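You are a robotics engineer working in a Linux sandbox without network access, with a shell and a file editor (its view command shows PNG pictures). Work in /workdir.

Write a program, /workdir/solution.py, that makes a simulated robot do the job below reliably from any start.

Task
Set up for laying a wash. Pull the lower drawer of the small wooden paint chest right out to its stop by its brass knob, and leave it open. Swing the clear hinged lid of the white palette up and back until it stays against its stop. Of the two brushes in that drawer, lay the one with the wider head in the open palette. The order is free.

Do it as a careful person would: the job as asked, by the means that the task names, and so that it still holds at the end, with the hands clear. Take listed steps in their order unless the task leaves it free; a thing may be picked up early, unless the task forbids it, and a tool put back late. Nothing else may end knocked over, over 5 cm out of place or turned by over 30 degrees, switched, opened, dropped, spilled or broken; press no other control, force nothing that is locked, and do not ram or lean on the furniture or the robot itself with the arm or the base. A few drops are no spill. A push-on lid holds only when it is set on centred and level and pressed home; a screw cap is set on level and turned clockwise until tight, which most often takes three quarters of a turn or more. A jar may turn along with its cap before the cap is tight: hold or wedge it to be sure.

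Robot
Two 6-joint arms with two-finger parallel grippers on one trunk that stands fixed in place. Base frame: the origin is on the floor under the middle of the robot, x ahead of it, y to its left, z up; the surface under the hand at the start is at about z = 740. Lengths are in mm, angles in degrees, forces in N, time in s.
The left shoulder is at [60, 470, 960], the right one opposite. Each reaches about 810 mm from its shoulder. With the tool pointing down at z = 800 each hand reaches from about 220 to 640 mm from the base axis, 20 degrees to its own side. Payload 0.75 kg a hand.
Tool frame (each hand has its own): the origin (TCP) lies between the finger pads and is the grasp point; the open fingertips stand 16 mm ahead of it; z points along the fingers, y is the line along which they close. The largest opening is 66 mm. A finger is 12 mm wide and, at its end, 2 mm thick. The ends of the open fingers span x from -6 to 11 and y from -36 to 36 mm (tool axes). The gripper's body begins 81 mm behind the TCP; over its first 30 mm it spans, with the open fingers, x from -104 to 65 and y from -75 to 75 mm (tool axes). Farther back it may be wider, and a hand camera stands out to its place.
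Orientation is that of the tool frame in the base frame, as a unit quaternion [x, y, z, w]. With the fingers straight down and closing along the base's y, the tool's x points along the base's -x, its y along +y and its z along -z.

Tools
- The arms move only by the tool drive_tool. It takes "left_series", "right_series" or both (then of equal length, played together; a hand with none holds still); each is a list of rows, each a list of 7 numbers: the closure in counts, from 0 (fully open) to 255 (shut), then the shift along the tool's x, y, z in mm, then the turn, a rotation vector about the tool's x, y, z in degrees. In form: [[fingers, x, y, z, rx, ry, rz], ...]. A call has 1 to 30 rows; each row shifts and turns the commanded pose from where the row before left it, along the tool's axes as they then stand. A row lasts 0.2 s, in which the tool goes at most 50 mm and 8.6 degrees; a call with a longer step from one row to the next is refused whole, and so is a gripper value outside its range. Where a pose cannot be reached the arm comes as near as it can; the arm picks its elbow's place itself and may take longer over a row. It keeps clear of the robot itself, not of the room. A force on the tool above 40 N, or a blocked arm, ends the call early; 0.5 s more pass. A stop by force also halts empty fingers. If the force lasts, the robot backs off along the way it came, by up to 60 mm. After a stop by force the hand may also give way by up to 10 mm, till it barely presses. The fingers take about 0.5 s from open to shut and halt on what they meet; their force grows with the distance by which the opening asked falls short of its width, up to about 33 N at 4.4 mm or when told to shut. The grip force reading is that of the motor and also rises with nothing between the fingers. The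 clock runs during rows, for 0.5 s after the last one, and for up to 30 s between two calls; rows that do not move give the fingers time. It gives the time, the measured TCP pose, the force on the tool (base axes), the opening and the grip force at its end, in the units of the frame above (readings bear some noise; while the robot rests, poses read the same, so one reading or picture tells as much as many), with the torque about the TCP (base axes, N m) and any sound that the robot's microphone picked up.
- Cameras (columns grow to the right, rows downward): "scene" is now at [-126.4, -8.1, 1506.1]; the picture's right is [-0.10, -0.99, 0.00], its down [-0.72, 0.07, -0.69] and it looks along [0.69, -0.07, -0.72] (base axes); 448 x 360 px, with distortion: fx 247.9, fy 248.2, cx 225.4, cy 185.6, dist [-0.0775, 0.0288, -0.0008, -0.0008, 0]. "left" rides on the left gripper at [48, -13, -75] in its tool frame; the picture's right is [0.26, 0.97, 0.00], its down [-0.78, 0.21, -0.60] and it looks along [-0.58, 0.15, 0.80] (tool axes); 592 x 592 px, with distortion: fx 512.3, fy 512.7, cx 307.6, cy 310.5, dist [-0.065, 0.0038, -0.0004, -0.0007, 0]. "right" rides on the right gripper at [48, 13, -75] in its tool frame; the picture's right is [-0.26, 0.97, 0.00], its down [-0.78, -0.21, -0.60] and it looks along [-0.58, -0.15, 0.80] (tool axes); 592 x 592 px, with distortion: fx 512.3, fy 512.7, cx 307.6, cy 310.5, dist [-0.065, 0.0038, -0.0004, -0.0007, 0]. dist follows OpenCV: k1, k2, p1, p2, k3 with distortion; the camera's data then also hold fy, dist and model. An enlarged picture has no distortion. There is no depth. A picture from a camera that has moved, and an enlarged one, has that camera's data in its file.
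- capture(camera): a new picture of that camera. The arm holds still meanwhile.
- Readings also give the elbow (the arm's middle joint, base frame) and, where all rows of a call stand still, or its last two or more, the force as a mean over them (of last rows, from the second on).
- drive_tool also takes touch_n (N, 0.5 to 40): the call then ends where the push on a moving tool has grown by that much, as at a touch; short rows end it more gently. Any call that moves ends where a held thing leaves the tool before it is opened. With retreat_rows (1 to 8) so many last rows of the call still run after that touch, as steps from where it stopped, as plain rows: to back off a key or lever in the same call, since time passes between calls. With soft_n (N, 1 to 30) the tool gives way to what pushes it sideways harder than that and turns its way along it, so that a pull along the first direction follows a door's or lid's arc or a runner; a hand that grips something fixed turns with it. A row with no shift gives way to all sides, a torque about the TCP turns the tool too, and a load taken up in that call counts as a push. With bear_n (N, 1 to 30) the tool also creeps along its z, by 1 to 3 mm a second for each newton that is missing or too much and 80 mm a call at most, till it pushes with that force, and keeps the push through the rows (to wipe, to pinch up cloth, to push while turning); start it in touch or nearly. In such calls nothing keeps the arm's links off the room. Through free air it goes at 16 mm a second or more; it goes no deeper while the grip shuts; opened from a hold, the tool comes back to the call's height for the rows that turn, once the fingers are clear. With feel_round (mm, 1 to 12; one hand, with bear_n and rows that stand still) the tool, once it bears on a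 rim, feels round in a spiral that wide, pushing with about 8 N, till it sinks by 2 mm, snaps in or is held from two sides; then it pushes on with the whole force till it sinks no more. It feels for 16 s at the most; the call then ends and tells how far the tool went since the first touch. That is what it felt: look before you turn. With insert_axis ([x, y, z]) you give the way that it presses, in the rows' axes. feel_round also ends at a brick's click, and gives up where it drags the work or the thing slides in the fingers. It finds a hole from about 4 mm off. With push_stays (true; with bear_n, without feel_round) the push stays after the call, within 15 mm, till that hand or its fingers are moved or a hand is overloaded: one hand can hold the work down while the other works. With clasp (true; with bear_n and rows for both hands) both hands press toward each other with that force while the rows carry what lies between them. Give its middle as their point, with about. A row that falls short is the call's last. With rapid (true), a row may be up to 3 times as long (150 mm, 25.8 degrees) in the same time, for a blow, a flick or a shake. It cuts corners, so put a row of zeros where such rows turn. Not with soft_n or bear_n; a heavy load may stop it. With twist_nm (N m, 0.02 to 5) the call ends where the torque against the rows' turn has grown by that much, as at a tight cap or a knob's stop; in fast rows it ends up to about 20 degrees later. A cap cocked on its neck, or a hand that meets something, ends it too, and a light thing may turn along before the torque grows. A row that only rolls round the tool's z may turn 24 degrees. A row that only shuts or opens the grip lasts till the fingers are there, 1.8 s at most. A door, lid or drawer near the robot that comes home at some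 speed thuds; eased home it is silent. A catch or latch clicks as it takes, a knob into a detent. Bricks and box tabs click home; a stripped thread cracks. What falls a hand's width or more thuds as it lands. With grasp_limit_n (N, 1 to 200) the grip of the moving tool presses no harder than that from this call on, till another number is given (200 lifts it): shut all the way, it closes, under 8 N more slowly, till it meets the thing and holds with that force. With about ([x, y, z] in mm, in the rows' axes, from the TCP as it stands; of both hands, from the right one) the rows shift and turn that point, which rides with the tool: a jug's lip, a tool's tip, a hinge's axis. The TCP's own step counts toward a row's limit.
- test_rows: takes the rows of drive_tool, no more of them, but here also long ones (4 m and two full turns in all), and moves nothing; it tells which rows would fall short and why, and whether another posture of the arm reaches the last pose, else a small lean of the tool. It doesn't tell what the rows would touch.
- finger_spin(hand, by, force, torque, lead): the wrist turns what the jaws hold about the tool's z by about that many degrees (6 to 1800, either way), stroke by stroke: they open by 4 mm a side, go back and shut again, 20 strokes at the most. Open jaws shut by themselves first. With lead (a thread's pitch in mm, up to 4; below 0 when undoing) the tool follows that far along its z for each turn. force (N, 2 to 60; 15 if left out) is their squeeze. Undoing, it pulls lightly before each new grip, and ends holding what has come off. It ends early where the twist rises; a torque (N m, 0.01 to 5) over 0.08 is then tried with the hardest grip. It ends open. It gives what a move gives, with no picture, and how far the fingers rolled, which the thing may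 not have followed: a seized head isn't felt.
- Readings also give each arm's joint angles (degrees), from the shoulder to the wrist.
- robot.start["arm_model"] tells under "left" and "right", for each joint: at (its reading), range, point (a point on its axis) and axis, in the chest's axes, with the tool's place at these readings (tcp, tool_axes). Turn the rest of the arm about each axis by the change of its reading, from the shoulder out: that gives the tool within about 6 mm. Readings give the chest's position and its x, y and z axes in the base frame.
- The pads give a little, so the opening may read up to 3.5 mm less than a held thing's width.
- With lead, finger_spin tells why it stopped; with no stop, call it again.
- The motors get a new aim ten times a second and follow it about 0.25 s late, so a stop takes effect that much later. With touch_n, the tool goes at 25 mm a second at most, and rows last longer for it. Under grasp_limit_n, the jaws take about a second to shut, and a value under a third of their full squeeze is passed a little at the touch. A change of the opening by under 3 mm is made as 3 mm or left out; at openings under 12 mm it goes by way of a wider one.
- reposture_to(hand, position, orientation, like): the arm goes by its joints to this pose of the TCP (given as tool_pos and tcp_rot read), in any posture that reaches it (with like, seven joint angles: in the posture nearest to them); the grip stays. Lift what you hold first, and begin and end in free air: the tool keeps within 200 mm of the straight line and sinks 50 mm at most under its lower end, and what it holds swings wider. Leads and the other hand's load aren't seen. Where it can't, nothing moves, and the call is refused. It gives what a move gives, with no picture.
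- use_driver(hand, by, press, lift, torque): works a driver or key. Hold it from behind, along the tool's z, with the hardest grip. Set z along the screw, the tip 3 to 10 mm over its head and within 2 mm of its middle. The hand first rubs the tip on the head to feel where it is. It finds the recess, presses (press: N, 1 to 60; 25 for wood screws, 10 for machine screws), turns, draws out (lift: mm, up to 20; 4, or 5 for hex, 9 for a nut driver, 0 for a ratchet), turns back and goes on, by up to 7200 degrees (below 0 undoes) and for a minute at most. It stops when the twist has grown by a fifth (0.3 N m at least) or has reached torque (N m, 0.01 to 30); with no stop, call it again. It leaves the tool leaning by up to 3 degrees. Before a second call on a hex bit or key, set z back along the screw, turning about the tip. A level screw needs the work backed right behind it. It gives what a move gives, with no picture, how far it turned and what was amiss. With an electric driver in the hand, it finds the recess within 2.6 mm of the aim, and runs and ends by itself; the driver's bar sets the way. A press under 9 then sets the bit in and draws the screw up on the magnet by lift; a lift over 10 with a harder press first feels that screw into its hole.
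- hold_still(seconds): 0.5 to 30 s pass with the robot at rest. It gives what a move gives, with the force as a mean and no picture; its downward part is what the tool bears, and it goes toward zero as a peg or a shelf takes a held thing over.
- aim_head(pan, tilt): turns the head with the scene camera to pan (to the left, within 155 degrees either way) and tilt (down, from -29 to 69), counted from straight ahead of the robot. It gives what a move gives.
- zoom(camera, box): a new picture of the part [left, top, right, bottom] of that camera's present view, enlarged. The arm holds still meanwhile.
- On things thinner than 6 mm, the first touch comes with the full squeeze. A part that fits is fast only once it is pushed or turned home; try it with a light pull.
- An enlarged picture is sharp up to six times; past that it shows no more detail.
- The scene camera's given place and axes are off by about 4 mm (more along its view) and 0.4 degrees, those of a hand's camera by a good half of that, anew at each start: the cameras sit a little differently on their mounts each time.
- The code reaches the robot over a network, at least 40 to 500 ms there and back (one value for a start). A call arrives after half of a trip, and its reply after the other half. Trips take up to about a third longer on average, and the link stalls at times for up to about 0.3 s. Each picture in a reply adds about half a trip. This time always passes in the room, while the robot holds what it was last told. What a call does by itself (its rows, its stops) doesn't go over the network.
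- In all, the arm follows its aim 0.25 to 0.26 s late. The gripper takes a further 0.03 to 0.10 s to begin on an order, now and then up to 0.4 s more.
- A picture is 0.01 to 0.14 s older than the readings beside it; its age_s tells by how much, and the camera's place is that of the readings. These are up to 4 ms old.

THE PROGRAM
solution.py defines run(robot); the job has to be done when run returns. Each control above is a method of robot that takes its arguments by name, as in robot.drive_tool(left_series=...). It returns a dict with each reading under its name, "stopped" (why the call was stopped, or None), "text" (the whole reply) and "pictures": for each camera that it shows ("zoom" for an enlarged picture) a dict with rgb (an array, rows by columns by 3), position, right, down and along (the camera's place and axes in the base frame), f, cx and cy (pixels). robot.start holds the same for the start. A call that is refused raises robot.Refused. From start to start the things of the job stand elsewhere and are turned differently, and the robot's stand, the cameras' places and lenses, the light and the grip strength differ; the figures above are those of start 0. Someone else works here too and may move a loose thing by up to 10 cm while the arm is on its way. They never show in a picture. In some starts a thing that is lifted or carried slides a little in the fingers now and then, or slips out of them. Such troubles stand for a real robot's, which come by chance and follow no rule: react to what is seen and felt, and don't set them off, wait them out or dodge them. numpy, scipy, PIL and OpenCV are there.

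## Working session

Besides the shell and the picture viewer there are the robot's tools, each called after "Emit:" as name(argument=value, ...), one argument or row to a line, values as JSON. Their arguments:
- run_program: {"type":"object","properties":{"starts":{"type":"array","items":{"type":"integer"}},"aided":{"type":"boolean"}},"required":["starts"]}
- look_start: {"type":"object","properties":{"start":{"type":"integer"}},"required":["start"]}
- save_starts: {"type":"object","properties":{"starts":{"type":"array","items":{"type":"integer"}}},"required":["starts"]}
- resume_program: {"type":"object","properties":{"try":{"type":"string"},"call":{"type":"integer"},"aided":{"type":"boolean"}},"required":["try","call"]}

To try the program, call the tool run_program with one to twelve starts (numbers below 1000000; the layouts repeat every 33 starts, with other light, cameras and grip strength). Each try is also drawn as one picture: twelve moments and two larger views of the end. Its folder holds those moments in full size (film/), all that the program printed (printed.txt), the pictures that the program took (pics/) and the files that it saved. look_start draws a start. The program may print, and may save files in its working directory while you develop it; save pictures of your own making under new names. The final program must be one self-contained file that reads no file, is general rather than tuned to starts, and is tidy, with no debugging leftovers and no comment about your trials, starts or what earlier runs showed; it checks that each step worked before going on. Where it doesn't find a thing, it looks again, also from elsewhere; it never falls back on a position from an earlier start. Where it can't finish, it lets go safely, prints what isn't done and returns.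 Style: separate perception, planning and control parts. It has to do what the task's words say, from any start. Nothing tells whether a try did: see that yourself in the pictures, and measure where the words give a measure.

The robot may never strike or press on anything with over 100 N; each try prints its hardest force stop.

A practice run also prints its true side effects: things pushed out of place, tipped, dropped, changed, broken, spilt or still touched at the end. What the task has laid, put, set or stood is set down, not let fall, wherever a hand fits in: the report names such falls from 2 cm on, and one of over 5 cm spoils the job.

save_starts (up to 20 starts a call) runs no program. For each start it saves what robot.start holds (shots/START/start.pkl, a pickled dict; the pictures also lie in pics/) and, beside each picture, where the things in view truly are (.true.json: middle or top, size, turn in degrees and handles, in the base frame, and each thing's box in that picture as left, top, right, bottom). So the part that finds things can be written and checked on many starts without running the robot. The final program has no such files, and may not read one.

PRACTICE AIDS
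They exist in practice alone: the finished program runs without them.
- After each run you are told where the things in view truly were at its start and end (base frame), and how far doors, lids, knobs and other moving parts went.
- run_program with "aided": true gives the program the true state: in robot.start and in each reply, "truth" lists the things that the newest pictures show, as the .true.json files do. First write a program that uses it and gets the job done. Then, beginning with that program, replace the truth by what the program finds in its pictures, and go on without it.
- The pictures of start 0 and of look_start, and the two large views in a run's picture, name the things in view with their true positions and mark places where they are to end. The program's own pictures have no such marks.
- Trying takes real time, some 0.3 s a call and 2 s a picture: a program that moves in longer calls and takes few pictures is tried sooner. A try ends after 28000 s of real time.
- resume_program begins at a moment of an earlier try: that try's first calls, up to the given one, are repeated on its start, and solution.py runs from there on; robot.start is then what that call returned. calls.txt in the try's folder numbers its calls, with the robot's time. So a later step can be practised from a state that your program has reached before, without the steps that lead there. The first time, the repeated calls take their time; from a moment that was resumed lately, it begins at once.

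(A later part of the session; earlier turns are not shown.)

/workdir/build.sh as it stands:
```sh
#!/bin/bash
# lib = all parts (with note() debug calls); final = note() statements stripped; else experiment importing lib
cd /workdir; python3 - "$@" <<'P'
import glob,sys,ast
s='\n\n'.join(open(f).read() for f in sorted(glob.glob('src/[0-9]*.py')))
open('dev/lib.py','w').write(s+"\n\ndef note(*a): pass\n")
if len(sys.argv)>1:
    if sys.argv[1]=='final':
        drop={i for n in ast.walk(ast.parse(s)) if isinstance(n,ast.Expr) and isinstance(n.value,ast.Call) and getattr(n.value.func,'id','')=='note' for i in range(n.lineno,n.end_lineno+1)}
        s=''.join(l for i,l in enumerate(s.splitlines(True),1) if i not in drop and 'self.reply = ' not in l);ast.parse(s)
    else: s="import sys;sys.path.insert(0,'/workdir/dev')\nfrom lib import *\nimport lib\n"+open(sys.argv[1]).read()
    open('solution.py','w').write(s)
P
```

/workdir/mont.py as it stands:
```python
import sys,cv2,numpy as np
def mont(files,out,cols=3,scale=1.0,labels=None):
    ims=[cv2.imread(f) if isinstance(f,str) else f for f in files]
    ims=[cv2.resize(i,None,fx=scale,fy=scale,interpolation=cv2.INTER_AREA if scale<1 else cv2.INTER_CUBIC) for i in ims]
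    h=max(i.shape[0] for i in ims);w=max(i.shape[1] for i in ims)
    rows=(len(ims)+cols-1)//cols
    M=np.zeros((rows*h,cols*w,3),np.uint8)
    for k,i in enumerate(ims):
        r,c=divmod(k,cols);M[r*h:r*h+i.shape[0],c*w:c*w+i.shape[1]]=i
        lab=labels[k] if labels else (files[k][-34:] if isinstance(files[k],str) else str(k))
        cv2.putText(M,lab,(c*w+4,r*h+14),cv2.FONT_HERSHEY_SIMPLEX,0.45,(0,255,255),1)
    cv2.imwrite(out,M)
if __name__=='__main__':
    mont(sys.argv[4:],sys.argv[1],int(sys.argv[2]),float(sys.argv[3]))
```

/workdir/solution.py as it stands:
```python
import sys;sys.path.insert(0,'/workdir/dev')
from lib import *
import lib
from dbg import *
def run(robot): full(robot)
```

```bash
cd /workdir && cat src/3_control.py; cat dev/dbg.py; cat dev/e_run.py; ls runs/064_start106/pics | sed -n 1,200p | tr '\n' ' '; sed -n 1,20p runs/064_start106/notes.txt | cut -c1-200
```

```text
# ======================================================================================
# Control: from joint paths to rows, and the taking of pictures
# ======================================================================================

STIFFNESS = np.array([150.0, 265, 265, 100, 130, 17]) * 1000 * np.radians(1) ** 2
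BLOCKED = 18.0


class Slip(Trouble):
    """A move ended because something came out from between the fingers."""


class Overload(Trouble):
    """A move ended because the force on a hand passed the robot's limit."""


class Arm:
    """One soft arm. To be at its aim, it is commanded beyond it by what its weight,
    the friction in its joints and the force that it is to exert take away."""

    def __init__(self, name, reading):
        self.name = name
        self.nominal = self.model = ArmModel(name)
        self.take(reading)
        self.opening = self.width
        self.aim, self.sense, self.push = self.joints, np.zeros(6), np.zeros(3)

    def take(self, reading):
        coarse = np.delete(reading[f"{self.name}_joint angles"], 2)
        tool = pose(Rotation.from_quat(reading[f"{self.name}_tcp_rot"]).as_matrix(), reading[f"{self.name}_tool_pos"])
        fine = self.nominal.solve(tool, 1 if coarse[4] > 0 else -1)
        self.joints = fine if abs(fine - coarse).max() < 0.5 else coarse
        self.width = reading[f"{self.name}_gripper_width"]

    @property
    def tool(self):
        return self.model.tool(self.joints)

    def command(self):
        lean, elbow = np.radians(self.aim[1:3])
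        upper, fore = 0.2 * np.cos(lean) + np.sin(lean), np.sin(lean + elbow)
        sag = np.array([0, upper + 0.75 * fore, 0.45 * fore, 0, 0, 0])
        friction = np.array([0.12, 0.1 + abs(0.45 * upper + 0.72 * fore), 0.1 + 0.5 * abs(fore), 0.1, 0.2, 0.1])
        give = self.nominal.levers(self.aim) @ self.push / STIFFNESS
        return self.nominal.tool(self.aim - sag + self.sense * friction + give)

    def step(self, aim, push, relax=False):
        """Moves the aim on, and gives the commanded poses before and after."""
        before = self.command()
        self.sense = np.zeros(6) if relax else np.clip(self.sense + (aim - self.aim) / 0.06, -1, 1)
        self.aim, self.push = aim, push
        return before, self.command()

    def rows(self, before, after, count):
        poses = blend(before, after, count + 1)
        closure = float(np.clip(255 * (1 - self.opening / FULL_OPENING), 0, 255))
        return [[closure, *(a[:3, :3].T @ (b - a)[:3, 3]).tolist(), *turn_between(a, b).tolist()]
                for a, b in zip(poses, poses[1:])]


class Motion:
    """Drives both arms."""

    def __init__(self, robot):
        self.robot = robot
        self.arms = {name: Arm(name, robot.start) for name in SIDES}

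    def _send(self, steps):
        series = {name: [] for name in steps[0]}
        for step in steps:
            count = int(max(max(norm((b - a)[:3, 3]) / 45, norm(turn_between(a, b)) / 8) for a, b in step.values())) + 1
            for name, (a, b) in step.items():
                series[name] += self.arms[name].rows(a, b, count)
        for first in range(0, max(map(len, series.values())), 30):
            reply = self.robot.drive_tool(**{f"{name}_series": rows[first:first + 30] for name, rows in series.items()})
            self.reply = reply
            for arm in self.arms.values():
                arm.take(reply)
            if reply["stopped"]:
                for arm in map(self.arms.get, series):
                    arm.aim, arm.sense, arm.push = arm.joints, np.array([0, 1.0, 1, 0, 0, 0]), np.zeros(3)
                why = reply["stopped"]
                raise (Slip if "left the tool" in why else Overload if "force" in why else Trouble)(why)

    def follow(self, paths, pace, push=None):
        """Runs one or both arms through equally many joint waypoints, at about pace mm a row, easing in and out.
        With push (a force for each arm) they are in touch with something and build that force up on the way."""
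        arms = [self.arms[name] for name in paths]
        knots = [np.vstack([arm.aim, paths[arm.name]]) for arm in arms]
        forces = [(arm.push, push[arm.name] if push else np.zeros(3)) for arm in arms]
        lengths = np.max([norm(np.diff(k, axis=0) * [9, 10, 8, 4, 5, 4]) for k in knots], 0) + 0.01
        marks = np.r_[0, np.cumsum(lengths)] / lengths.sum()
        count = int((lengths.sum() + max(norm(b - a) for a, b in forces)) / pace) + 3
        calls = count // 22 + 1
        ramp = np.linspace(0, 1, count // calls + 2)[1:]
        for call in range(calls):
            steps = [{arm.name: arm.step(np.array([np.interp(t, marks, column) for column in k.T]), a + (b - a) * t)
                      for arm, k, (a, b) in zip(arms, knots, forces)}
                     for t in (call + ramp * ramp * (3 - 2 * ramp)) / calls]
            if call == calls - 1:
                steps += [{arm.name: arm.step(arm.aim, arm.push, relax) for arm in arms}
                          for relax in (False, False, False, not push)]
            self._send(steps)
        if not push:
            for arm in arms:
                arm.aim = arm.joints

    def arrive(self, paths, pace=12, within=1.2):
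        """Follows paths through free air and corrects the end until the fingertips are there."""
        goals = {name: np.atleast_2d(path)[-1] for name, path in paths.items()}
        for _ in range(4):
            with contextlib.suppress(Slip):
                self.follow(paths, pace)
            misses = {name: norm(self.miss(name, goal)) for name, goal in goals.items()}
            note("miss", *misses.values(), within)
            if max(misses.values()) > within + BLOCKED:
                raise Trouble("a hand is held up on its way")
            paths = {name: goals[name] for name in goals if misses[name] > within}
            if not paths:
                break

    def rest(self, name):
        """Ends an arm's push and leaves it to the friction in its joints."""
        arm = self.arms[name]
        self._send([{name: arm.step(arm.aim, np.zeros(3), relax=True)}])

    def miss(self, name, goal):
        arm = self.arms[name]
        return place(arm.tool, TIP * Z) - place(arm.model.tool(goal), TIP * Z)

    def jaws(self, name, opening):
        arm = self.arms[name]
        if abs(arm.opening - opening) > 1:
            arm.opening = opening
            self._send([{name: arm.step(arm.aim, arm.push)}] * 3)
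        return arm.width


class Eyes:
    """Takes the pictures."""

    def __init__(self, robot):
        self.robot = robot
        self.wide = View(robot.start["pictures"]["scene"])

    def turn(self, pan, tilt):
        self.robot.aim_head(pan=float(pan), tilt=float(tilt))

    def overview(self):
        self.wide = self.picture("scene")
        return self.wide

    def close_up(self, frame, low, high):
        corners = place(frame, grid(*zip(low, high)).T)
        return View(self.robot.zoom(camera="scene", box=self.wide.box_around(corners))["pictures"]["zoom"])

    def picture(self, camera):
        return View(self.robot.capture(camera=camera)["pictures"][camera])

    def from_hand(self, arm):
        """A hand camera's picture, with the camera where it truly is."""
        view = self.picture(arm.name)
        view.pose = arm.tool @ arm.model.mount @ np.linalg.inv(arm.nominal.tool(arm.joints)) @ view.pose
        return view
from lib import *
np.set_printoptions(suppress=True,precision=1,linewidth=200)
def truth(robot,cam='scene'): return {t['name']:t for t in robot.capture(camera=cam)['truth']}
def pal(robot,cam='scene'):
    t=truth(robot,cam);p=t.get('palette',{});return '%s y%s t%s lid %s'%([int(v) for v in p.get('centre',[])],p.get('yaw'),p.get('tilt'),t.get('palette lid',{}).get('now'))
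def setup(robot):
    j=Job(robot);j.park();j.eyes.turn(5,52);j.palette=j.find_palette();j.chest=j.find_chest()
    print('cal',[round(j.calibrate(n),2) for n in SIDES]);j.palette=j.find_palette()
    return j
import pickle
def save(j,name='state'): pickle.dump((j.models,j.palette,j.chest,j.lid_angle,j.travel,getattr(j,'home',None)),open(name+'.pkl','wb'))
def restore(robot,f):
    if 'scene' not in robot.start.get('pictures',{}): robot.start['pictures']=robot.capture(camera='scene')['pictures']
    if 'left_tool_pos' not in robot.start: robot.start.update({k:v for k,v in robot.hold_still(seconds=.5).items() if k!='pictures'})
    j=Job(robot);ms,j.palette,j.chest,j.lid_angle,j.travel,j.home=pickle.load(open('/workdir/'+f,'rb'))
    for n in ms: j.arms[n].model=ms[n]
    return j
import lib
def fmt(a):
    if isinstance(a,Move): return '%s%.0f'%(a.name[0],a.score)
    if isinstance(a,np.ndarray) and a.shape==(4,4): return '<%.0f %.0f y%.1f>'%(*a[:2,3],yaw_of(a))
    if isinstance(a,(list,tuple,np.ndarray)) and np.ndim(a if isinstance(a,np.ndarray) else [0])>0: return '['+' '.join(map(fmt,a))+']'
    if isinstance(a,(float,np.floating,np.ndarray)): return '%.2f'%a if abs(a)<1 else '%.1f'%a
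    return str(a)
def state(robot):
    r=robot.capture(camera='scene');t={x['name']:x for x in r.get('truth',[])};p=t.get('palette',{})
    return 'T[%s y%s t%s lid %s dr %s]'%(' '.join('%.0f'%v for v in p.get('centre',[])),p.get('yaw'),p.get('tilt'),t.get('palette lid',{}).get('now'),t.get('lower paint drawer',{}).get('now'))
def notes(robot,deep=(),out=None):
    def note(tag,*a):
        if tag=='miss' and max(a[:-1])<a[-1]+8: return
        print(tag,*map(fmt,a),state(robot) if tag in deep else '',flush=True,file=out)
    lib.note=note;return note
import traceback
def full(robot,pkl=None,deep=('survey','down'),trace=False,body=None,first=0):
    out=open('notes.txt','w');jobs=[];cnt=[first]
    if pkl:
        if 'scene' not in robot.start.get('pictures',{}): robot.start['pictures']=robot.capture(camera='scene')['pictures']
        if 'left_tool_pos' not in robot.start: robot.start.update({k:v for k,v in robot.hold_still(seconds=.5).items() if k!='pictures'})
    init=Job.__init__
    def i2(self,r):
        init(self,r);jobs.append(self)
        if pkl:
            d,ms=pickle.load(open('/workdir/runs/'+pkl,'rb'));vars(self).update(d)
            for n in ms:
                if ms[n].offsets.any(): self.arms[n].model=ms[n]
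    Job.__init__=i2
    class R:
        def __getattr__(s,k):
            v=getattr(robot,k)
            if k in('start','Refused'): return v
            cnt[0]+=1;return v
    n0=notes(R(),(*deep,'f') if 'truth' in robot.start else (),out)
    def note(tag,*a):
        if tag=='TROUBLE': a=(str(a[0])[:70],'<'+' '.join(f.name for f in traceback.extract_tb(a[0].__traceback__)[1:])+'>')
        n0(tag,*a,*(['#%d'%cnt[0]] if tag in('survey','TROUBLE') else []))
        if tag=='survey':
            j=jobs[0];pickle.dump(({k:v for k,v in vars(j).items() if k not in('motion','arms','eyes','holder')},j.models),open('job%d.pkl'%cnt[0],'wb'))
    lib.note=note
    if trace:
        f0=Motion.follow
        def f1(m,paths,pace,push=None):
            try: f0(m,paths,pace,push)
            finally: note('f',*[x for n,p in paths.items() for x in (n[0],np.round(m.miss(n,np.atleast_2d(p)[-1])).astype(int).tolist(),'q',np.round(m.arms[n].joints).astype(int).tolist(),'F',np.round(m.reply[n+'_contact_force']).astype(int).tolist())],[f.name+str(f.lineno) for f in traceback.extract_stack() if f.filename.endswith('lib.py') and f.name not in('run','arrive')][-2:])
        Motion.follow=f1
    if body: body(Job(R()),note)
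    else: lib.run(R())
from dbg import *
def run(robot): full(robot)
000_left.json 000_left.png 000_right.json 000_right.png 000_scene.json 000_scene.png 007_scene.json 007_scene.png 008_zoom.json 008_zoom.png 009_scene.json 009_scene.png 010_zoom.json 010_zoom.png 011_zoom.json 011_zoom.png 012_zoom.json 012_zoom.png 013_zoom.json 013_zoom.png 014_zoom.json 014_zoom.png 015_scene.json 015_scene.png 016_zoom.json 016_zoom.png 017_zoom.json 017_zoom.png 018_zoom.json 018_zoom.png 019_scene.json 019_scene.png 023_left.json 023_left.png 030_left.json 030_left.png 037_left.json 037_left.png 042_left.json 042_left.png 050_left.json 050_left.png 056_left.json 056_left.png 060_zoom.json 060_zoom.png 061_zoom.json 061_zoom.png 062_zoom.json 062_zoom.png 063_zoom.json 063_zoom.png 064_scene.json 064_scene.png 065_zoom.json 065_zoom.png 066_zoom.json 066_zoom.png 067_zoom.json 067_zoom.png 068_scene.json 068_scene.png 072_right.json 072_right.png 079_right.json 079_right.png 088_right.json 088_right.png 093_right.json 093_right.png 099_right.json 099_right.png 106_right.json 106_right.png 111_zoom.json 111_zoom.png 112_zoom.json 112_zoom.png 113_zoom.json 113_zoom.png 114_zoom.json 114_zoom.png 115_scene.json 115_scene.png 116_zoom.json 116_zoom.png 117_zoom.json 117_zoom.png 118_zoom.json 118_zoom.png 119_scene.json 119_scene.png 127_zoom.json 127_zoom.png 138_zoom.json 138_zoom.png 139_zoom.json 139_zoom.png 140_zoom.json 140_zoom.png 141_scene.json 141_scene.png 142_zoom.json 142_zoom.png 143_zoom.json 143_zoom.png 144_zoom.json 144_zoom.png 145_scene.json 145_scene.png 151_zoom.json 151_zoom.png 156_zoom.json 156_zoom.png 176_zoom.json 176_zoom.png 177_zoom.json 177_zoom.png 178_zoom.json 178_zoom.png 179_scene.json 179_scene.png 180_zoom.json 180_zoom.png 181_zoom.json 181_zoom.png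 182_zoom.json 182_zoom.png 183_scene.json 183_scene.png 190_zoom.json 190_zoom.png 194_zoom.json 194_zoom.png 203_zoom.json 203_zoom.png 216_zoom.json 216_zoom.png 217_zoom.json 217_zoom.png 218_zoom.json 218_zoom.png 219_scene.json 219_scene.png 220_zoom.json 220_zoom.png 221_zoom.json 221_zoom.png 222_zoom.json 222_zoom.png 223_scene.json 223_scene.png 228_zoom.json 228_zoom.png 234_zoom.json 234_zoom.png 249_zoom.json 249_zoom.png 250_zoom.json 250_zoom.png 251_zoom.json 251_zoom.png 252_scene.json 252_scene.png 253_zoom.json 253_zoom.png 254_zoom.json 254_zoom.png 255_zoom.json 255_zoom.png 256_scene.json 256_scene.png 259_zoom.json 259_zoom.png 263_zoom.json 263_zoom.png 270_zoom.json 270_zoom.png 274_zoom.json 274_zoom.png 280_zoom.json 280_zoom.png 306_zoom.json 306_zoom.png 307_zoom.json 307_zoom.png 308_zoom.json 308_zoom.png 309_scene.json 309_scene.png 310_zoom.json 310_zoom.png 311_zoom.json 311_zoom.png 312_zoom.json 312_zoom.png 313_scene.json 313_scene.png 320_right.json 320_right.png share 0.91 <400 191 y89.0> <400 186 y89.3> 
share 0.88 <400 186 y89.3> <400 186 y89.3> 
travel 0.23 0.04 
survey <400 186 y89.3> <661 -193 y4.0> 1.00 0.00 #16 T[405 181 756 y90.0 t0 lid -0.0 dr 0.0]
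confirm 0.90 0.04 0.18 
confirm level 0.00 
cal 0.92 
share 0.90 <400 186 y89.3> <400 186 y89.3> 
travel 0.23 0.04 
survey <400 186 y89.3> <661 -192 y4.0> 1.00 -1.0 #50 T[405 181 756 y90.0 t0 lid -0.0 dr 0.0]
confirm 0.88 0.03 0.08 
confirm level 0.00 
cal 0.92 
share 0.89 <400 186 y89.3> <400 186 y89.3> 
travel 0.23 0.05 
survey <400 186 y89.3> <661 -192 y4.0> 1.00 0.00 #91 T[405 181 756 y90.0 t0 lid -0.0 dr 0.0]
shove <400 151 y113.3> [l21 r0] 
confirm 0.75 0.17 0.12 
confirm level -0.02 
miss 1.7 36.0 1.2 
```

View /workdir/runs/064_start106/film.png

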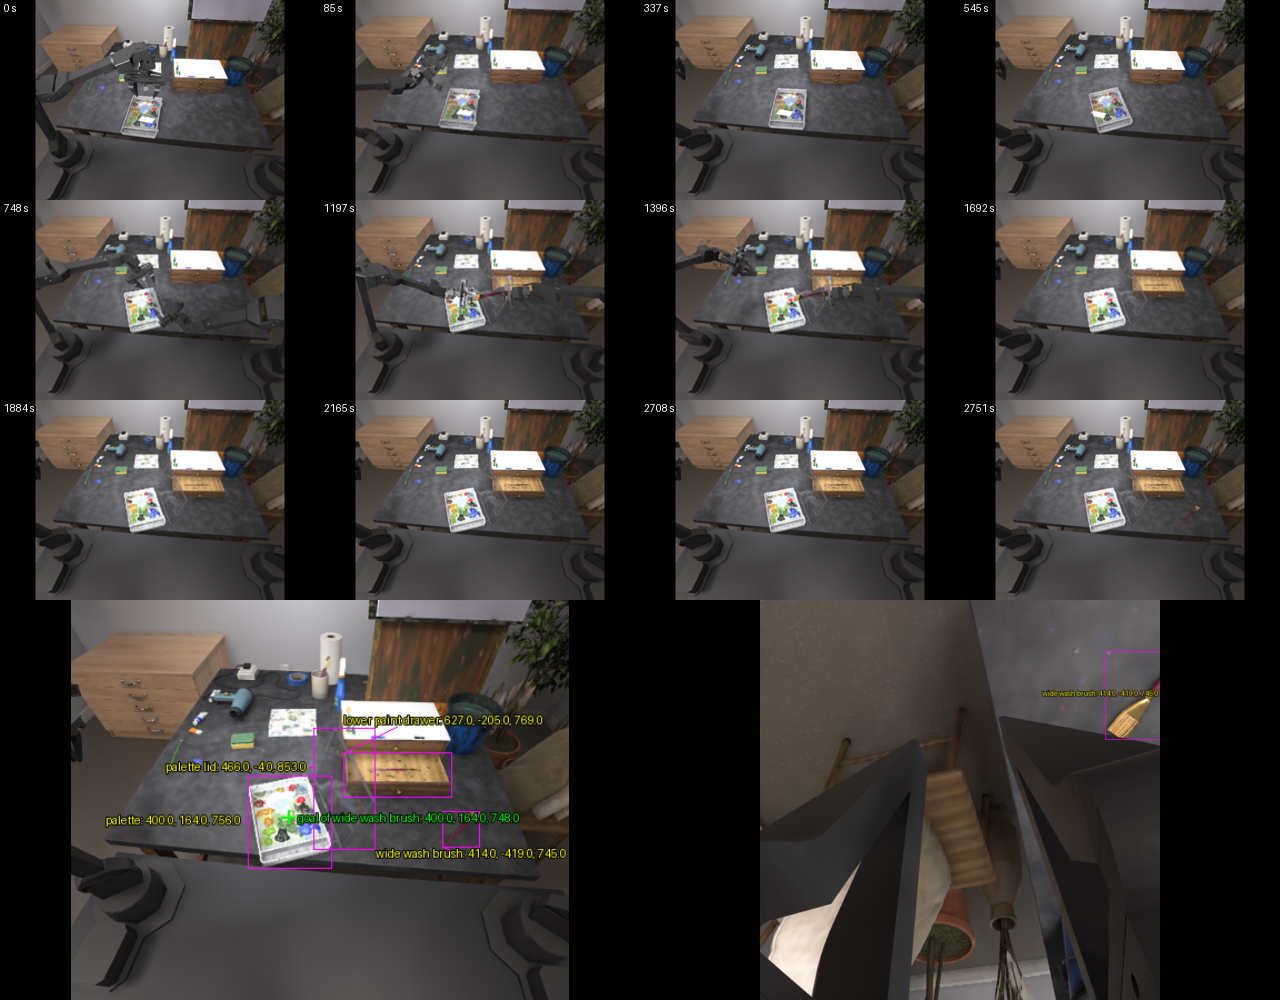

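```bash
cd /workdir && ls runs/064_start106/film; cat > dev/e_ho.py <<'EOF'
from dbg import *
from PIL import Image
def run(robot):
    for cam in ('left','right','scene'):
        r=robot.capture(camera=cam)
        print(cam,[ (t['name'],{k:v for k,v in t.items() if k not in('name',)}) for t in r.get('truth',[]) if 'wide' in t['name']])
    print({k:v for k,v in r.items() if 'tool_pos' in k or 'tcp_rot' in k or 'width' in k})
    robot.zoom(camera='scene',box=[170,110,330,230])
EOF
./build.sh dev/e_ho.py
```

```text
00_0s.png
01_85s.png
02_337s.png
03_545s.png
04_748s.png
05_1197s.png
06_1396s.png
07_1692s.png
08_1884s.png
09_2165s.png
10_2708s.png
11_2751s.png
```

Emit:
resume_program(
  try="runs/064_start106",
  call=338,
  aided=true,
)

```text
start 106: the program ran to its end; ended at 1003 s after 4 calls; force stops 0; side effects: wash brush is still touched; picture: runs/065_start106/film.png
truly, at the start (base frame, mm): lower paint drawer middle [784.0, -191.0, 769.0], slid to 0.0 (shut 0.0, open 155.0); palette lid middle [405.0, 184.0, 784.0], turned to -0.0 degrees (shut 0.0, open 109.0); palette middle [405.0, 181.0, 756.0], turned 90.0 degrees
truly, at the end (base frame, mm): lower paint drawer middle [625.0, -205.0, 769.0], slid to 154.5 (shut 0.0, open 155.0); palette lid middle [466.0, -4.0, 853.0], turned to 109.0 degrees (shut 0.0, open 109.0); wide wash brush middle [310.0, -6.0, 1007.0], turned 134.0 degrees; palette middle [399.0, 163.0, 756.0], turned 112.0 degrees; foliage brush middle [656.0, -202.0, 761.0], turned -85.0 degrees
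truly, parts that move: lower paint drawer slides from 0 (shut) to 155 (open) mm: 0 at the start, 0 to 155 on the way, 154.5 at the end; palette lid turns from 0 (shut) to 109 (open) degrees: -0 at the start, -0 to 109 on the way, 109 at the end; upper paint drawer slides from 0 (shut) to 155 (open) mm: 0 at the start, 0 to 0 on the way, 0 at the end; dryer switch slides from 0 (shut) to 12 (open) mm: 0 at the start, 0 to 0 on the way, 0 at the end; bucket handle turns from -36 (shut) to 100 (open) degrees: -36 at the start, -36 to -36 on the way, -36 at the end
left [('wide wash brush', {'centre': [310.0, -6.0, 1007.0], 'size': [209.0, 30.0, 11.0], 'yaw': 134.0, 'tilt': 81, 'foot_top_z': [949.0, 1065.0]})]
right [('wide wash brush', {'centre': [310.0, -6.0, 1007.0], 'size': [209.0, 30.0, 11.0], 'yaw': 134.0, 'tilt': 81, 'foot_top_z': [949.0, 1065.0]})]
scene [('wide wash brush', {'centre': [310.0, -6.0, 1007.0], 'size': [209.0, 30.0, 11.0], 'yaw': 134.0, 'tilt': 81, 'foot_top_z': [949.0, 1065.0]})]
{}
```

```bash
cd /workdir && ls runs/065_start106/pics/ && python3 mont.py v/m.png 3 0.8 $(ls runs/065_start106/pics/*left.png | tail -1) $(ls runs/065_start106/pics/*right.png | tail -1) $(ls runs/065_start106/pics/*zoom.png | tail -1)
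```

```text
392_left.json
392_left.png
393_right.json
393_right.png
394_scene.json
394_scene.png
395_zoom.json
395_zoom.png
```

View /workdir/v/m.png

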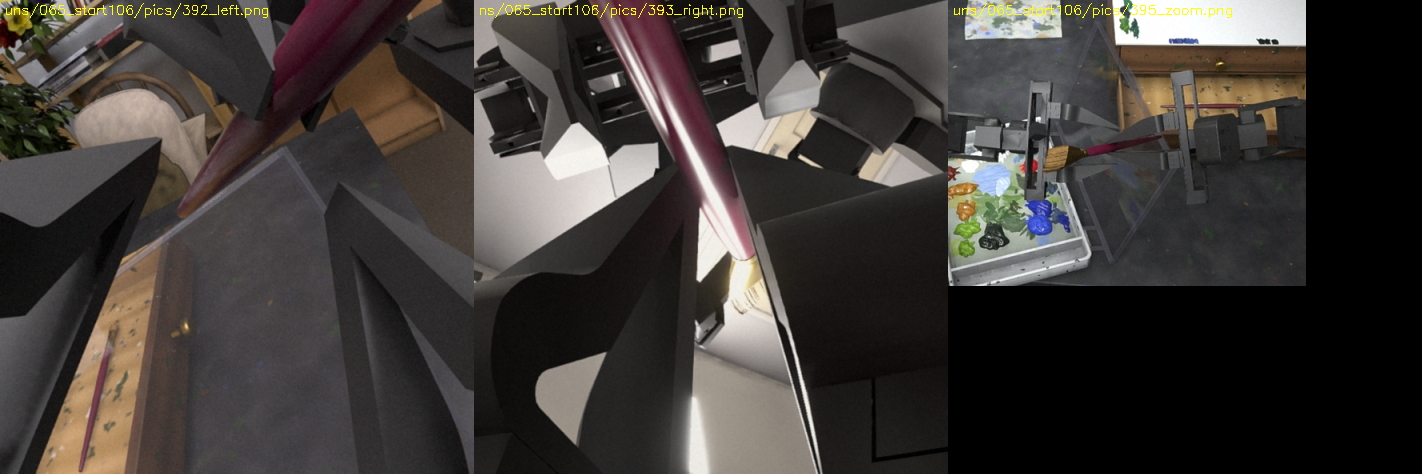

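```bash
cd /workdir && cat src/0_geometry.py && cat src/1_perception.py
```

```text
"""Set up for laying a wash: open the palette and the lower drawer, lay the wide brush in the palette.

The parts are geometry, perception, planning, control and the job itself.
Lengths are in mm, angles in degrees, forces in N; poses are 4 x 4 matrices in the base frame.
"""
import contextlib
import itertools
from collections import namedtuple

import cv2
import numpy as np
from scipy import ndimage
from scipy.optimize import least_squares
from scipy.spatial.transform import Rotation

# ======================================================================================
# Geometry: the shapes of the things and of the arms
# ======================================================================================

TABLE_Z = 740.0

# Palette frame: origin under the tray's middle, x toward the lid's tab, z as in the base frame.
TRAY_HALF = np.array([107.0, 156.0])
TRAY_FLOOR = 744.0
TRAY_TOP = 773.0
RIM_HALF = np.array([105.5, 154.3])
RIM_Z = 771.0
DIVIDER_Y = 122.0
LID_HALF = np.array([112.0, 161.0])
LID_Z = (775.0, 787.0)
TAB_X = 127.0
HINGE = np.array([-113.0, 0.0, 753.0])
LID_STOP = 109.0

# Chest frame: origin under the lower knob of the shut chest, x into the chest.
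KNOB_Z = 781.0
UPPER_KNOB_Z = 847.0
KNOB_SIZE = 21.2
CHEST_FRONT = 19.0
BOARD_HALF = np.array([122.5, 192.5])
BOARD_MIDDLE = 128.0
BOARD_Z = 892.0
DRAWER_TRAVEL = 155.0
DRAWER_FLOOR = 756.0

# Brush frame: origin in the middle of the handle, x toward the head.
HANDLE_HALF = 74.0
HANDLE_RADIUS = 6.0
HANDLE_SHAPE = ((-HANDLE_HALF, 30.0, HANDLE_HALF), (4.5, 11.0, 8.5))
BRUSH_END = 136.0
WIDE_HEAD = 30.0

SIDES = {"left": 1.0, "right": -1.0}
FULL_OPENING = 66.0
TIP = 16.0
JOINT_LOW = np.array([-175.0, -104, 2, -175, -105, -175])
JOINT_HIGH = np.array([175.0, 70, 178, 175, 126, 175])
X, Y, Z = np.eye(3)


class Trouble(Exception):
    """A step did not work."""


def norm(v):
    return np.linalg.norm(v, axis=-1)


def unit(v):
    return v / norm(v)[..., None]


def wrap(angle):
    return (angle + 180.0) % 360.0 - 180.0


def azimuth(v):
    return np.degrees(np.arctan2(v[..., 1], v[..., 0]))


def points(x, y, z):
    return np.stack(np.broadcast_arrays(x, y, z), -1).astype(float)


def grid(*values):
    """Every combination of the values, one array for each argument."""
    return np.array(list(itertools.product(*values)), float).T


def spin(axis, angle):
    a = np.radians(np.asarray(angle, float))[..., None, None]
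    k = np.cross(np.eye(3), axis)
    return np.eye(3) + np.sin(a) * k + (1 - np.cos(a)) * (k @ k)


def pose(rot=np.eye(3), pos=np.zeros(3)):
    pos = np.asarray(pos, float)
    out = np.zeros(np.broadcast_shapes(rot.shape[:-2], pos.shape[:-1]) + (4, 4))
    out[..., :3, :3], out[..., :3, 3], out[..., 3, 3] = rot, pos, 1.0
    return out


def shift(by):
    return pose(pos=by)


def flat_pose(x, y, yaw):
    return pose(spin(Z, yaw), points(x, y, 0.0))


def yaw_of(frame):
    return azimuth(frame[..., :3, 0])


def turned_about(point, rot):
    return shift(point) @ pose(rot) @ shift(-point)


def small_turn(degrees):
    return Rotation.from_rotvec(np.radians(degrees)).as_matrix()


def turn_between(a, b):
    """The rotation vector that takes pose a to pose b, in a's axes."""
    return np.degrees(Rotation.from_matrix(a[:3, :3].T @ b[:3, :3]).as_rotvec())


def place(frame, local):
    """Points given in a frame, in the base frame."""
    return (frame[..., :3, :3] @ np.asarray(local, float)[..., None])[..., 0] + frame[..., :3, 3]


def apart(a, b):
    """How far two poses of a thing differ: distance, and difference in heading."""
    return norm(a[..., :2, 3] - b[..., :2, 3]), abs(wrap(yaw_of(a) - yaw_of(b)))


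def mismatch(a, b):
    """About how far the corners of a thing the size of the palette differ between two poses."""
    distance, turn = apart(a, b)
    return distance + 3 * turn


def blend(a, b, count):
    turn = turn_between(a, b)
    return np.array([pose(a[:3, :3] @ small_turn(turn * t), a[:3, 3] + (b - a)[:3, 3] * t)
                     for t in np.linspace(0, 1, count)])


def tool_rot(heading, dip, roll=0.0):
    """Fingers pointing along a heading and dipped below level; without roll the jaws close level."""
    return spin(Z, heading) @ spin(Y, dip) @ spin(X, roll) @ spin(Y, 90.0)


class ArmModel:
    """Kinematics of one arm. Its errors are six joint offsets, a shift of the shoulder,
    and a shift and a turn of the hand camera on its mount."""

    UPPER = np.array([59.55, 0.0, 300.0])
    FORE = 300.0
    HAND = 199.8

    def __init__(self, name, errors=np.zeros(15)):
        side = SIDES[name]
        self.name = name
        self.offsets = errors[:6]
        self.signs = np.array([-side, 1, 1, -side, 1, -side])
        self.shoulder = np.array([60.0, 470.0 * side, 960.0]) + errors[6:9]
        self.lens = np.array([48.0, -13.0 * side, -75.0])
        self.gaze = np.array([-0.58, 0.15 * side, 0.80])
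        self.mount = shift(errors[9:12]) @ turned_about(self.lens, small_turn(errors[12:]))

    def links(self, joints):
        """Tool pose, elbow and wrist at these joint readings."""
        a = np.moveaxis((joints + self.offsets) * self.signs, -1, 0)
        rot = spin(Z, a[0]) @ spin(Y, a[1])
        elbow = self.shoulder + rot @ self.UPPER
        rot = rot @ spin(Y, a[2] - 90)
        wrist = elbow + rot[..., 0] * self.FORE
        rot = rot @ spin(X, a[3]) @ spin(Y, a[4]) @ spin(X, a[5])
        return pose(rot @ spin(Y, 90), wrist + rot[..., 0] * self.HAND), elbow, wrist

    def tool(self, joints):
        return self.links(joints)[0]

    def solve(self, tool, bend):
        """Joint readings for tool poses, with the wrist bent one way (1) or the other (-1); NaN out of reach."""
        wrist = tool[..., :3, 3] - self.HAND * tool[..., :3, 2] - self.shoulder
        upper, out, span = norm(self.UPPER), norm(wrist[..., :2]), norm(wrist)
        span = np.where((span < upper + self.FORE - 3) & (span > 150), span, np.nan)
        rise = np.arctan2(wrist[..., 2], out) + np.arccos((upper**2 + span**2 - self.FORE**2) / (2 * upper * span))
        fall = np.degrees(np.arctan2(upper * np.sin(rise) - wrist[..., 2], out - upper * np.cos(rise)))
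        lean = np.degrees(np.arctan2(self.UPPER[2], self.UPPER[0]) - rise)
        m = spin(Y, -fall) @ spin(Z, -azimuth(wrist)) @ tool[..., :3, :3] @ spin(Y, -90)
        hand = np.degrees([np.arctan2(bend * m[..., 1, 0], -bend * m[..., 2, 0]),
                           bend * np.arccos(np.clip(m[..., 0, 0], -1, 1)),
                           np.arctan2(bend * m[..., 0, 1], bend * m[..., 0, 2])])
        return np.stack([azimuth(wrist), lean, fall - lean + 90, *hand], -1) * self.signs - self.offsets

    def levers(self, joints):
        """How far the fingertips go for a degree of each joint (6 x 3)."""
        tips = place(self.tool(joints + 0.01 * np.eye(7, 6)), TIP * Z)
        return (tips[:6] - tips[6]) / 0.01
# ======================================================================================
# Perception: from pictures to poses
# ======================================================================================


class View:
    """One picture with its camera."""

    def __init__(self, picture):
        u, _, vt = np.linalg.svd(np.array([picture[k] for k in ("right", "down", "along")], float).T)
        self.rgb = np.ascontiguousarray(picture["rgb"], np.uint8)
        self.pose = pose(u @ vt, picture["position"])
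        self.focal = np.array([picture["f"], picture.get("fy") or picture["f"]], float)
        self.centre = np.array([picture["cx"], picture["cy"]], float)
        self.size = np.array(self.rgb.shape[1::-1])
        self.dist = np.zeros(5) if picture.get("dist") is None else np.array(picture["dist"], float)

    @property
    def position(self):
        return self.pose[:3, 3]

    def _distort(self, xy):
        k1, k2, p1, p2 = self.dist[:4]
        x, y = xy[..., 0], xy[..., 1]
        r = np.minimum(x * x + y * y, 2.5)
        gain = 1 + k1 * r + k2 * r * r
        return np.stack([x * gain + 2 * p1 * x * y + p2 * (r + 2 * x * x),
                         y * gain + 2 * p2 * x * y + p1 * (r + 2 * y * y)], -1)

    def pixels(self, spots):
        local = (spots - self.position) @ self.pose[:3, :3]
        xy = np.clip(local[..., :2] / np.maximum(local[..., 2:], 1.0), -5, 5)
        return self._distort(xy) * self.focal + self.centre

    def rays(self, pixels):
        seen = (np.asarray(pixels, float) - self.centre) / self.focal
        xy = seen
        for _ in range(6):
            xy = xy + seen - self._distort(xy)
        return unit(points(xy[..., 0], xy[..., 1], 1.0) @ self.pose[:3, :3].T)

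    def colours(self, spots):
        """The colours seen at a two-dimensional array of places; NaN outside the picture."""
        uv = self.pixels(spots).astype(np.float32)
        return cv2.remap(self.rgb.astype(np.float32), uv[..., 0], uv[..., 1], cv2.INTER_LINEAR,
                         borderValue=(np.nan,) * 3)

    def box_around(self, spots):
        """A part of the picture, of the picture's own shape, that holds these places."""
        uv = self.pixels(spots).reshape(-1, 2)
        half = self.size / 2 * np.clip((np.ptp(uv, axis=0) / self.size).max(), 1 / 6, 1)
        middle = np.clip((uv.min(0) + uv.max(0)) / 2, half, self.size - half)
        return [float(v) for v in (*(middle - half), *(middle + half))]


def at_height(origin, rays, z):
    return origin + rays * (z - origin[2]) / rays[..., 2:]


def lightness(rgb):
    return np.log(rgb.min(-1) + 15.0)


def light_rectangles(view, half, z, count=3):
    """The likeliest poses of a light, level rectangle on a darker ground."""
    step, radius = 5.0, 130
    gaze = yaw_of(view.pose) + 90
    middle = place(flat_pose(0, 0, gaze), 600 * X)
    ticks = np.arange(-radius, radius + 1) * step
    cells = np.rint(half / step).astype(int)
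    found = []
    for yaw in gaze + np.arange(-90, 90, 3.0):
        frame = flat_pose(middle[0], middle[1], yaw)
        top = np.log(view.colours(place(frame, points(ticks[:, None], ticks, z))).mean(-1) + 15)
        sides = []
        for axis, sign in itertools.product((0, 1), (1, -1)):
            slope = np.nan_to_num(ndimage.gaussian_filter1d(top, 1.3, axis, order=1))
            edge = ndimage.uniform_filter1d(np.clip(sign * slope, -0.02, 0.08), 2 * cells[1 - axis], 1 - axis)
            sides.append(np.roll(ndimage.maximum_filter1d(edge, 3, axis), sign * cells[axis], axis))
        score = ndimage.gaussian_filter(np.sum(sides, 0), 1.0)
        i, j = np.unravel_index(score.argmax(), score.shape)
        found.append((score[i, j], frame @ flat_pose(ticks[i], ticks[j], 0)))
    best = []
    for _, frame in sorted(found, key=lambda item: -item[0]):
        if all(apart(frame, other)[0] > 40 or apart(frame, other)[1] > 8 for other in best):
            best.append(frame)
    return best[:count]


# ---- the palette ----

RimMarks = namedtuple("RimMarks", "origin rays normals")
RIM_STRETCHES = 88


def mark_rim(view, palette, search):
    """Sight lines to the bright bead of the tray's rim, near where this pose puts it."""
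    across = np.arange(-search - 5, search + 5.1, 0.25)
    spots, normals = [], []
    for normal in (X, -X, Y, -Y):
        along = np.cross(Z, normal)
        out, length = abs(normal[:2]) @ RIM_HALF, abs(along[:2]) @ RIM_HALF
        count = int(length // 10 - 1.5) * 2
        stations = (np.arange(count * 5) - count * 2.5 + 0.5) * 2
        strip = place(palette, RIM_Z * Z + stations[:, None, None] * along + (out + across)[:, None] * normal)
        profiles = np.median(lightness(view.colours(strip)).reshape(count, 5, -1), 1)
        slope = np.nan_to_num(ndimage.gaussian_filter1d(profiles, 2.5, order=1)) * 4
        rise, fall = np.maximum(slope, 0), np.maximum(-slope, 0)
        ridge = np.max([np.sqrt(np.roll(rise, k, 1) * np.roll(fall, -k, 1)) for k in range(7, 12)], 0)
        ridge = ndimage.gaussian_filter1d(ridge, 1.5) * (abs(across) <= search)
        for i in np.flatnonzero(ridge.max(1) > 0.025):
            spots.append(strip[5 * i + 2, ridge[i].argmax()])
            normals.append(normal[:2])
    return RimMarks(view.position, np.reshape(spots, (-1, 3)) - view.position, np.reshape(normals, (-1, 2)))


def rim_misses(marks, palette):
    origin = place(np.linalg.inv(palette), marks.origin)
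    spots = at_height(origin, marks.rays @ palette[:3, :3], RIM_Z)
    return (spots[:, :2] * marks.normals).sum(1) - abs(marks.normals) @ RIM_HALF


def fit_rim(view, guess, searches=(16, 6, 3)):
    """The level pose of the tray near a guess, and the share of its rim that bears it out."""
    def moved(x):
        return shift(x[3] * unit(place(guess, RIM_Z * Z) - view.position)) @ guess @ flat_pose(*x[:3])

    x = np.zeros(4)
    for search in searches:
        marks = mark_rim(view, moved(x), search)
        x = least_squares(lambda x: np.r_[rim_misses(marks, moved(x)), x * [0.002, 0.002, 0.002, 0.05]],
                          x, loss="cauchy", f_scale=search / 8).x
    return guess @ flat_pose(*x[:3]), (abs(rim_misses(marks, moved(x))) < 1.2).sum() / RIM_STRETCHES


def paint_at(view, frame, ys, z):
    """How much the colour varies along some strips across the tray."""
    rgb = np.log(view.colours(place(frame, points(np.arange(-80, 81, 2.0), ys[:, None], z))) + 15)
    return np.nan_to_num((rgb - rgb.mean(-1, keepdims=True)).std(1)).mean()


def face_tab(view, palette):
    """The tray's pose turned so that x points at the tab: the empty brush well then lies toward +y."""
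    well = np.arange(DIVIDER_Y + 5, RIM_HALF[1] - 5, 2.0)
    return min((palette, palette @ flat_pose(0, 0, 180)),
               key=lambda frame: sum(paint_at(view, frame, well, z) for z in (TABLE_Z + 5, RIM_Z)))


def fit_tray(view, guess):
    """As fit_rim, for a rough guess. The divider looks like an end of the rim, but beyond a true end it is dark."""
    def light_beyond(frame):
        x, y = grid(np.arange(-90, 91, 4), TRAY_HALF[1] + np.arange(4, 21, 2))
        strips = [place(frame, points(x, end * y, [[TABLE_Z], [RIM_Z]])) for end in (1, -1)]
        return sum(np.nan_to_num(view.colours(strip), nan=128).mean((1, 2)).min() for strip in strips)

    shifted = fit_rim(view, guess)[0] @ shift(points(0, np.arange(-32, 33, 8), 0))
    palette, share = fit_rim(view, min(shifted, key=light_beyond))
    return face_tab(view, palette), share


def vividness(view, palette):
    """How strong the paints' colours are; the shut lid veils them."""
    return paint_at(view, palette, np.arange(-120, 100, 2.0), TRAY_FLOOR)


def paint_features(view, palette):
    spots = points(np.arange(-160, 160, 0.7)[:, None], np.arange(-210, 210, 0.7), TABLE_Z + 6)
    grey = np.nan_to_num(view.colours(place(palette, spots))).mean(-1).astype(np.uint8)
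    keys, codes = cv2.SIFT_create(contrastThreshold=0.015).detectAndCompute(grey, None)
    return np.array([spots[round(k.pt[1]), round(k.pt[0])] for k in keys]), codes


def match_paint(reference, view, palette):
    """Places on the tray's floor (palette frame) and the hand camera's sight lines to them, or None."""
    spots, codes = paint_features(view, palette)
    if len(spots) < 20:
        return None
    pairs = {a.trainIdx: a.queryIdx for a, b in cv2.BFMatcher().knnMatch(reference[1], codes, 2)
             if a.distance < 0.8 * b.distance}
    if len(pairs) < 20:
        return None
    known, seen = reference[0][list(pairs.values())], spots[list(pairs)]
    agree = cv2.findHomography(known[:, :2], seen[:, :2], cv2.RANSAC, 4.0)[1].ravel() > 0
    if agree.sum() < 20:
        return None
    return known[agree], place(palette, seen[agree]) - view.position


def track_paint(reference, view, palette):
    """The tray's pose from the paints on its floor, or None where too few of them show."""
    match = match_paint(reference, view, palette)
    if match is None:
        return None
    known, seen = (spots[:, 0] + 1j * spots[:, 1] for spots in (match[0], view.position + match[1]))
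    turn = np.vdot(known - known.mean(), seen - seen.mean())
    middle = seen.mean() - known.mean() * turn / abs(turn)
    return flat_pose(middle.real, middle.imag, np.angle(turn, deg=True))


def is_tipped(reference, view, palette):
    """Whether the paints on its floor show the tray to be tipped up about its rear edge."""
    def misses(x):
        frame = palette @ flat_pose(*x[:3]) @ turned_about(points(-TRAY_HALF[0], 0, TABLE_Z), spin(Y, -x[3]))
        return np.cross(unit(match[1]), place(frame, match[0]) - view.position).ravel()

    match = match_paint(reference, view, palette)
    tilt = least_squares(misses, np.zeros(4), loss="soft_l1", f_scale=0.3).x[3] if match else 0.0
    note("tilt" if tilt > 0.3 or not match else "confirm level", tilt)
    return tilt > 1.5


# ---- the arms' own errors ----

def fit_arm(name, looks, reference, palette):
    """An arm's true kinematics, from (joints, view) pairs in which its camera sees the tray.
    Also gives the share of the rim marks that the result explains."""
    spread = np.array([1.5, 0.5, 0.5, 3, 3, 3, 5, 5, 1, 1.5, 1.5, 1.5, 0.2, 0.2, 0.2])
    joints = np.array([q for q, _ in looks])
    read = ArmModel(name).tool(joints)

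    def as_seen(errors):
        model = ArmModel(name, errors)
        return read @ np.linalg.inv(model.tool(joints) @ model.mount) @ palette

    def solve(misses, errors, scale):
        def cost(errors):
            m = np.concatenate(misses(as_seen(errors))) / scale
            return np.r_[0.5 * np.sign(m) * np.sqrt(np.log1p(m * m)), errors / spread]
        return least_squares(cost, errors, x_scale=spread, max_nfev=40).x

    def paint_misses(frames):
        return [(at_height(place(np.linalg.inv(f), view.position), m[1] @ f[:3, :3], TABLE_Z + 6) - m[0]).ravel()
                for f, (_, view), m in zip(frames, looks, matches) if m]

    matches = [match_paint(reference, view, palette) for _, view in looks]
    if sum(m is not None for m in matches) < 3:
        return ArmModel(name), 0.0
    errors = solve(paint_misses, np.zeros(15), 15.0)
    for search in (6, 3):
        marks = [mark_rim(view, f, search) for (_, view), f in zip(looks, as_seen(errors))]
        errors = solve(lambda frames: list(map(rim_misses, marks, frames)), errors, search / 6)
    misses = np.concatenate(list(map(rim_misses, marks, as_seen(errors))))
    return ArmModel(name, errors), (abs(misses) < 0.8).mean()


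# ---- the chest ----

def brassiness(rgb):
    red, green, blue = np.moveaxis(rgb + 4.0, -1, 0)
    return (green - blue) / (green + blue), (red - green) / (red + green)


def brass_blobs(rgb):
    yellow, red = brassiness(cv2.GaussianBlur(np.nan_to_num(rgb), (0, 0), 1.0))
    return ndimage.gaussian_filter(yellow - red, 5.0) - ndimage.gaussian_filter(yellow - red, 12.0)


def fit_chest(view, guess):
    """The chest's pose from the two knobs, one above the other, and the level seams of its front; or None."""
    ys, zs = np.arange(-170, 170.1, 1.0), np.arange(TABLE_Z - 10, BOARD_Z - 20, 1.0)

    def front(frame, depth):
        return np.nan_to_num(view.colours(place(frame, points(depth, ys, zs[:, None]))))

    def seams(frame):
        return (np.diff(np.log(front(frame, CHEST_FRONT) + 15).mean(1), axis=0) ** 2).sum()

    chest = guess
    for _ in range(2):
        blobs = brass_blobs(front(chest, 0.0))
        gap = int(UPPER_KNOB_Z - KNOB_Z)
        pairs = np.minimum(blobs[:-gap], blobs[gap:])
        i, j = np.unravel_index(pairs.argmax(), pairs.shape)
        if pairs[i, j] < 0.03:
            return None
        knob = at_height(view.position, place(chest, [0, ys[j], zs[i]]) - view.position, KNOB_Z)
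        chest = max(flat_pose(knob[0], knob[1], yaw_of(chest) + np.arange(-6, 6.1, 0.25)), key=seams)
    return chest


def measure_travel(view, chest):
    """How far the lower knob, brass with wood on either side, stands out from its shut place."""
    travels, ys = np.arange(-30, DRAWER_TRAVEL + 35), np.arange(-36, 37.0)
    rgb = np.nan_to_num(view.colours(place(chest, points(-travels[:, None], ys, KNOB_Z))))
    yellow, red = (ndimage.gaussian_filter(shade, 4.0) for shade in brassiness(cv2.GaussianBlur(rgb, (0, 0), 1.0)))
    brass = yellow - red
    knob = (brass[:, 24:-24] - np.maximum(brass[:, :-48], brass[:, 48:])) * (np.minimum(red[:, :-48], red[:, 48:]) > 0.06)
    note("travel", knob.max(), np.sort(knob.max(1))[-45])
    return travels[knob.max(1).argmax()]


def find_knob(view, expected):
    """The middle of the brass knob that a hand camera sees near an expected place, or None."""
    yellow, _ = brassiness(cv2.GaussianBlur(view.rgb.astype(np.float32), (0, 0), 1.2))
    across = unit(np.cross(Z, expected - view.position))
    knobs = []
    for level in np.arange(0.2, 0.4, 0.02):
        mask = cv2.morphologyEx((yellow > level).astype(np.uint8), cv2.MORPH_OPEN, np.ones((5, 5)))
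        for contour in cv2.findContours(mask, cv2.RETR_EXTERNAL, cv2.CHAIN_APPROX_NONE)[0]:
            hull = cv2.convexHull(contour)
            m = cv2.moments(hull)
            if m["m00"] > max(900, 0.7 * np.pi * cv2.minEnclosingCircle(hull)[1] ** 2):
                sight = view.rays(np.array([m["m10"], m["m01"]]) / m["m00"])
                knobs.append(view.position + sight * KNOB_SIZE / np.ptp(view.rays(hull[:, 0]) @ across))
    knobs = [knob for knob in knobs if norm(knob - expected) < 18]
    return np.median(knobs, 0) if knobs else None


def track_chest(before, after, chest):
    """The chest's pose in a later view, from how far the board on its top has slid."""
    margin = 60
    xs, ys = (np.arange(-half - margin - 8, half + margin + 8) for half in BOARD_HALF)
    spots = place(chest, points(BOARD_MIDDLE + xs[:, None], ys[ys > -2 * margin], BOARD_Z))
    old, new = (np.nan_to_num(view.colours(spots)) for view in (before, after))
    y, x = cv2.minMaxLoc(cv2.matchTemplate(new, old[margin:-margin, margin:-margin], cv2.TM_CCOEFF_NORMED))[3]
    return chest @ flat_pose(x - margin, y - margin, 0)


# ---- the brushes ----

Brush = namedtuple("Brush", "frame width")


def maroon_at(view, frame, xs, ys):
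    yellow, red = brassiness(view.colours(place(frame, points(xs[:, None], ys, 0))))
    return red - yellow


def ferrule(view, frame):
    """How much brass there is beyond the handle's end at +x, and how wide it is where the bristles begin."""
    xs, ys = HANDLE_HALF + np.arange(6.0, 31), np.arange(-24, 25.0)
    yellow = np.nan_to_num(brassiness(view.colours(place(frame, points(xs[:, None], ys, 0))))[0])
    brass = ndimage.gaussian_filter(yellow, 1.0) - max(np.median(yellow[:, :6]), np.median(yellow[:, -6:]))
    level = brass[:, abs(ys) < 4].mean()
    return level, np.percentile((brass > abs(level) / 2).sum(1), 85)


def fit_brush(view, line):
    """The brush whose handle lies along this frame's x. The handle is thickest near the brass ferrule."""
    xs = np.arange(-140, 141.0)
    seen = maroon_at(view, line, xs, np.arange(-10, 10.1, 0.5))
    maroon, in_picture = np.nan_to_num(seen), ~np.isnan(seen).any(1)
    thickness = (maroon > np.percentile(maroon.max(1), 90) * 0.4).sum(1) + 0.01

    def likeness(x, end):
        shape = np.interp(end * (xs - x), *HANDLE_SHAPE, left=0, right=0) * in_picture + 0.01
        return unit(shape) @ unit(thickness) + 0.3 * np.clip(ferrule(view, line @ flat_pose(x, 0, 90 - 90 * end))[0], 0, 0.08)

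    x, end = max(itertools.product(np.arange(-50, 51, 2), (1, -1)), key=lambda option: likeness(*option))
    frame = line @ flat_pose(x, 0, 90 - 90 * end)
    return Brush(frame, ferrule(view, frame)[1])


def sight_handle(view, brush, station):
    """How far to the side of its expected place a hand camera sees this station of the handle; or None."""
    xs, ys = np.arange(-HANDLE_HALF, BRUSH_END), np.arange(-22, 22.1, 0.5)
    maroon = ndimage.gaussian_filter(np.nan_to_num(maroon_at(view, brush, xs, ys)), (2, 5))
    ridge = maroon[:, 20:-20] - np.maximum(maroon[:, :-40], maroon[:, 40:])
    here, beyond = (ridge[abs(xs - x) < 15].mean(0) for x in (station, HANDLE_HALF + 35))
    note("sight", here.max(), beyond[here.argmax()])
    return ys[20:-20][here.argmax()] if here.max() > max(0.12, 2 * beyond[here.argmax()]) else None


def is_wide(brush):
    return 0.57 < brush.width / WIDE_HEAD < 1.35


def is_new(frame, brushes):
    """Whether a handle here is another than those of these brushes."""
    return all((abs(place(np.linalg.inv(brush.frame), frame[:3, 3]))[:2] > [120, 12]).any() for brush in brushes)


def find_brushes(view, middle, radius):
    """The brushes that lie level around a place, known by their maroon handles; the widest head comes first."""
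    step = 2.0
    ticks = np.arange(-radius, radius + 1, step)
    found = []
    for yaw in np.arange(0, 180, 2.0):
        frame = pose(spin(Z, yaw), middle)
        seen = maroon_at(view, frame, ticks, ticks)
        maroon = cv2.GaussianBlur(np.nan_to_num(seen), (0, 0), 1.2)
        ridge = maroon - np.maximum(np.roll(maroon, 5, 1), np.roll(maroon, -5, 1))
        evidence = np.where(np.isnan(seen), 0.25, np.tanh(np.maximum(ridge, 0) / 0.15))
        score = ndimage.uniform_filter(evidence, (int(2 * HANDLE_HALF / step) + 1, 3))
        for i, j in np.argwhere((score > 0.55) & (score == ndimage.maximum_filter(score, (61, 9)))):
            found.append((score[i, j], frame @ flat_pose(ticks[i], ticks[j], 0)))
    brushes = []
    for _, line in sorted(found, key=lambda item: -item[0]):
        if is_new(line, brushes):
            brushes.append(fit_brush(view, line))
    return sorted(brushes, key=lambda brush: -brush.width)
```

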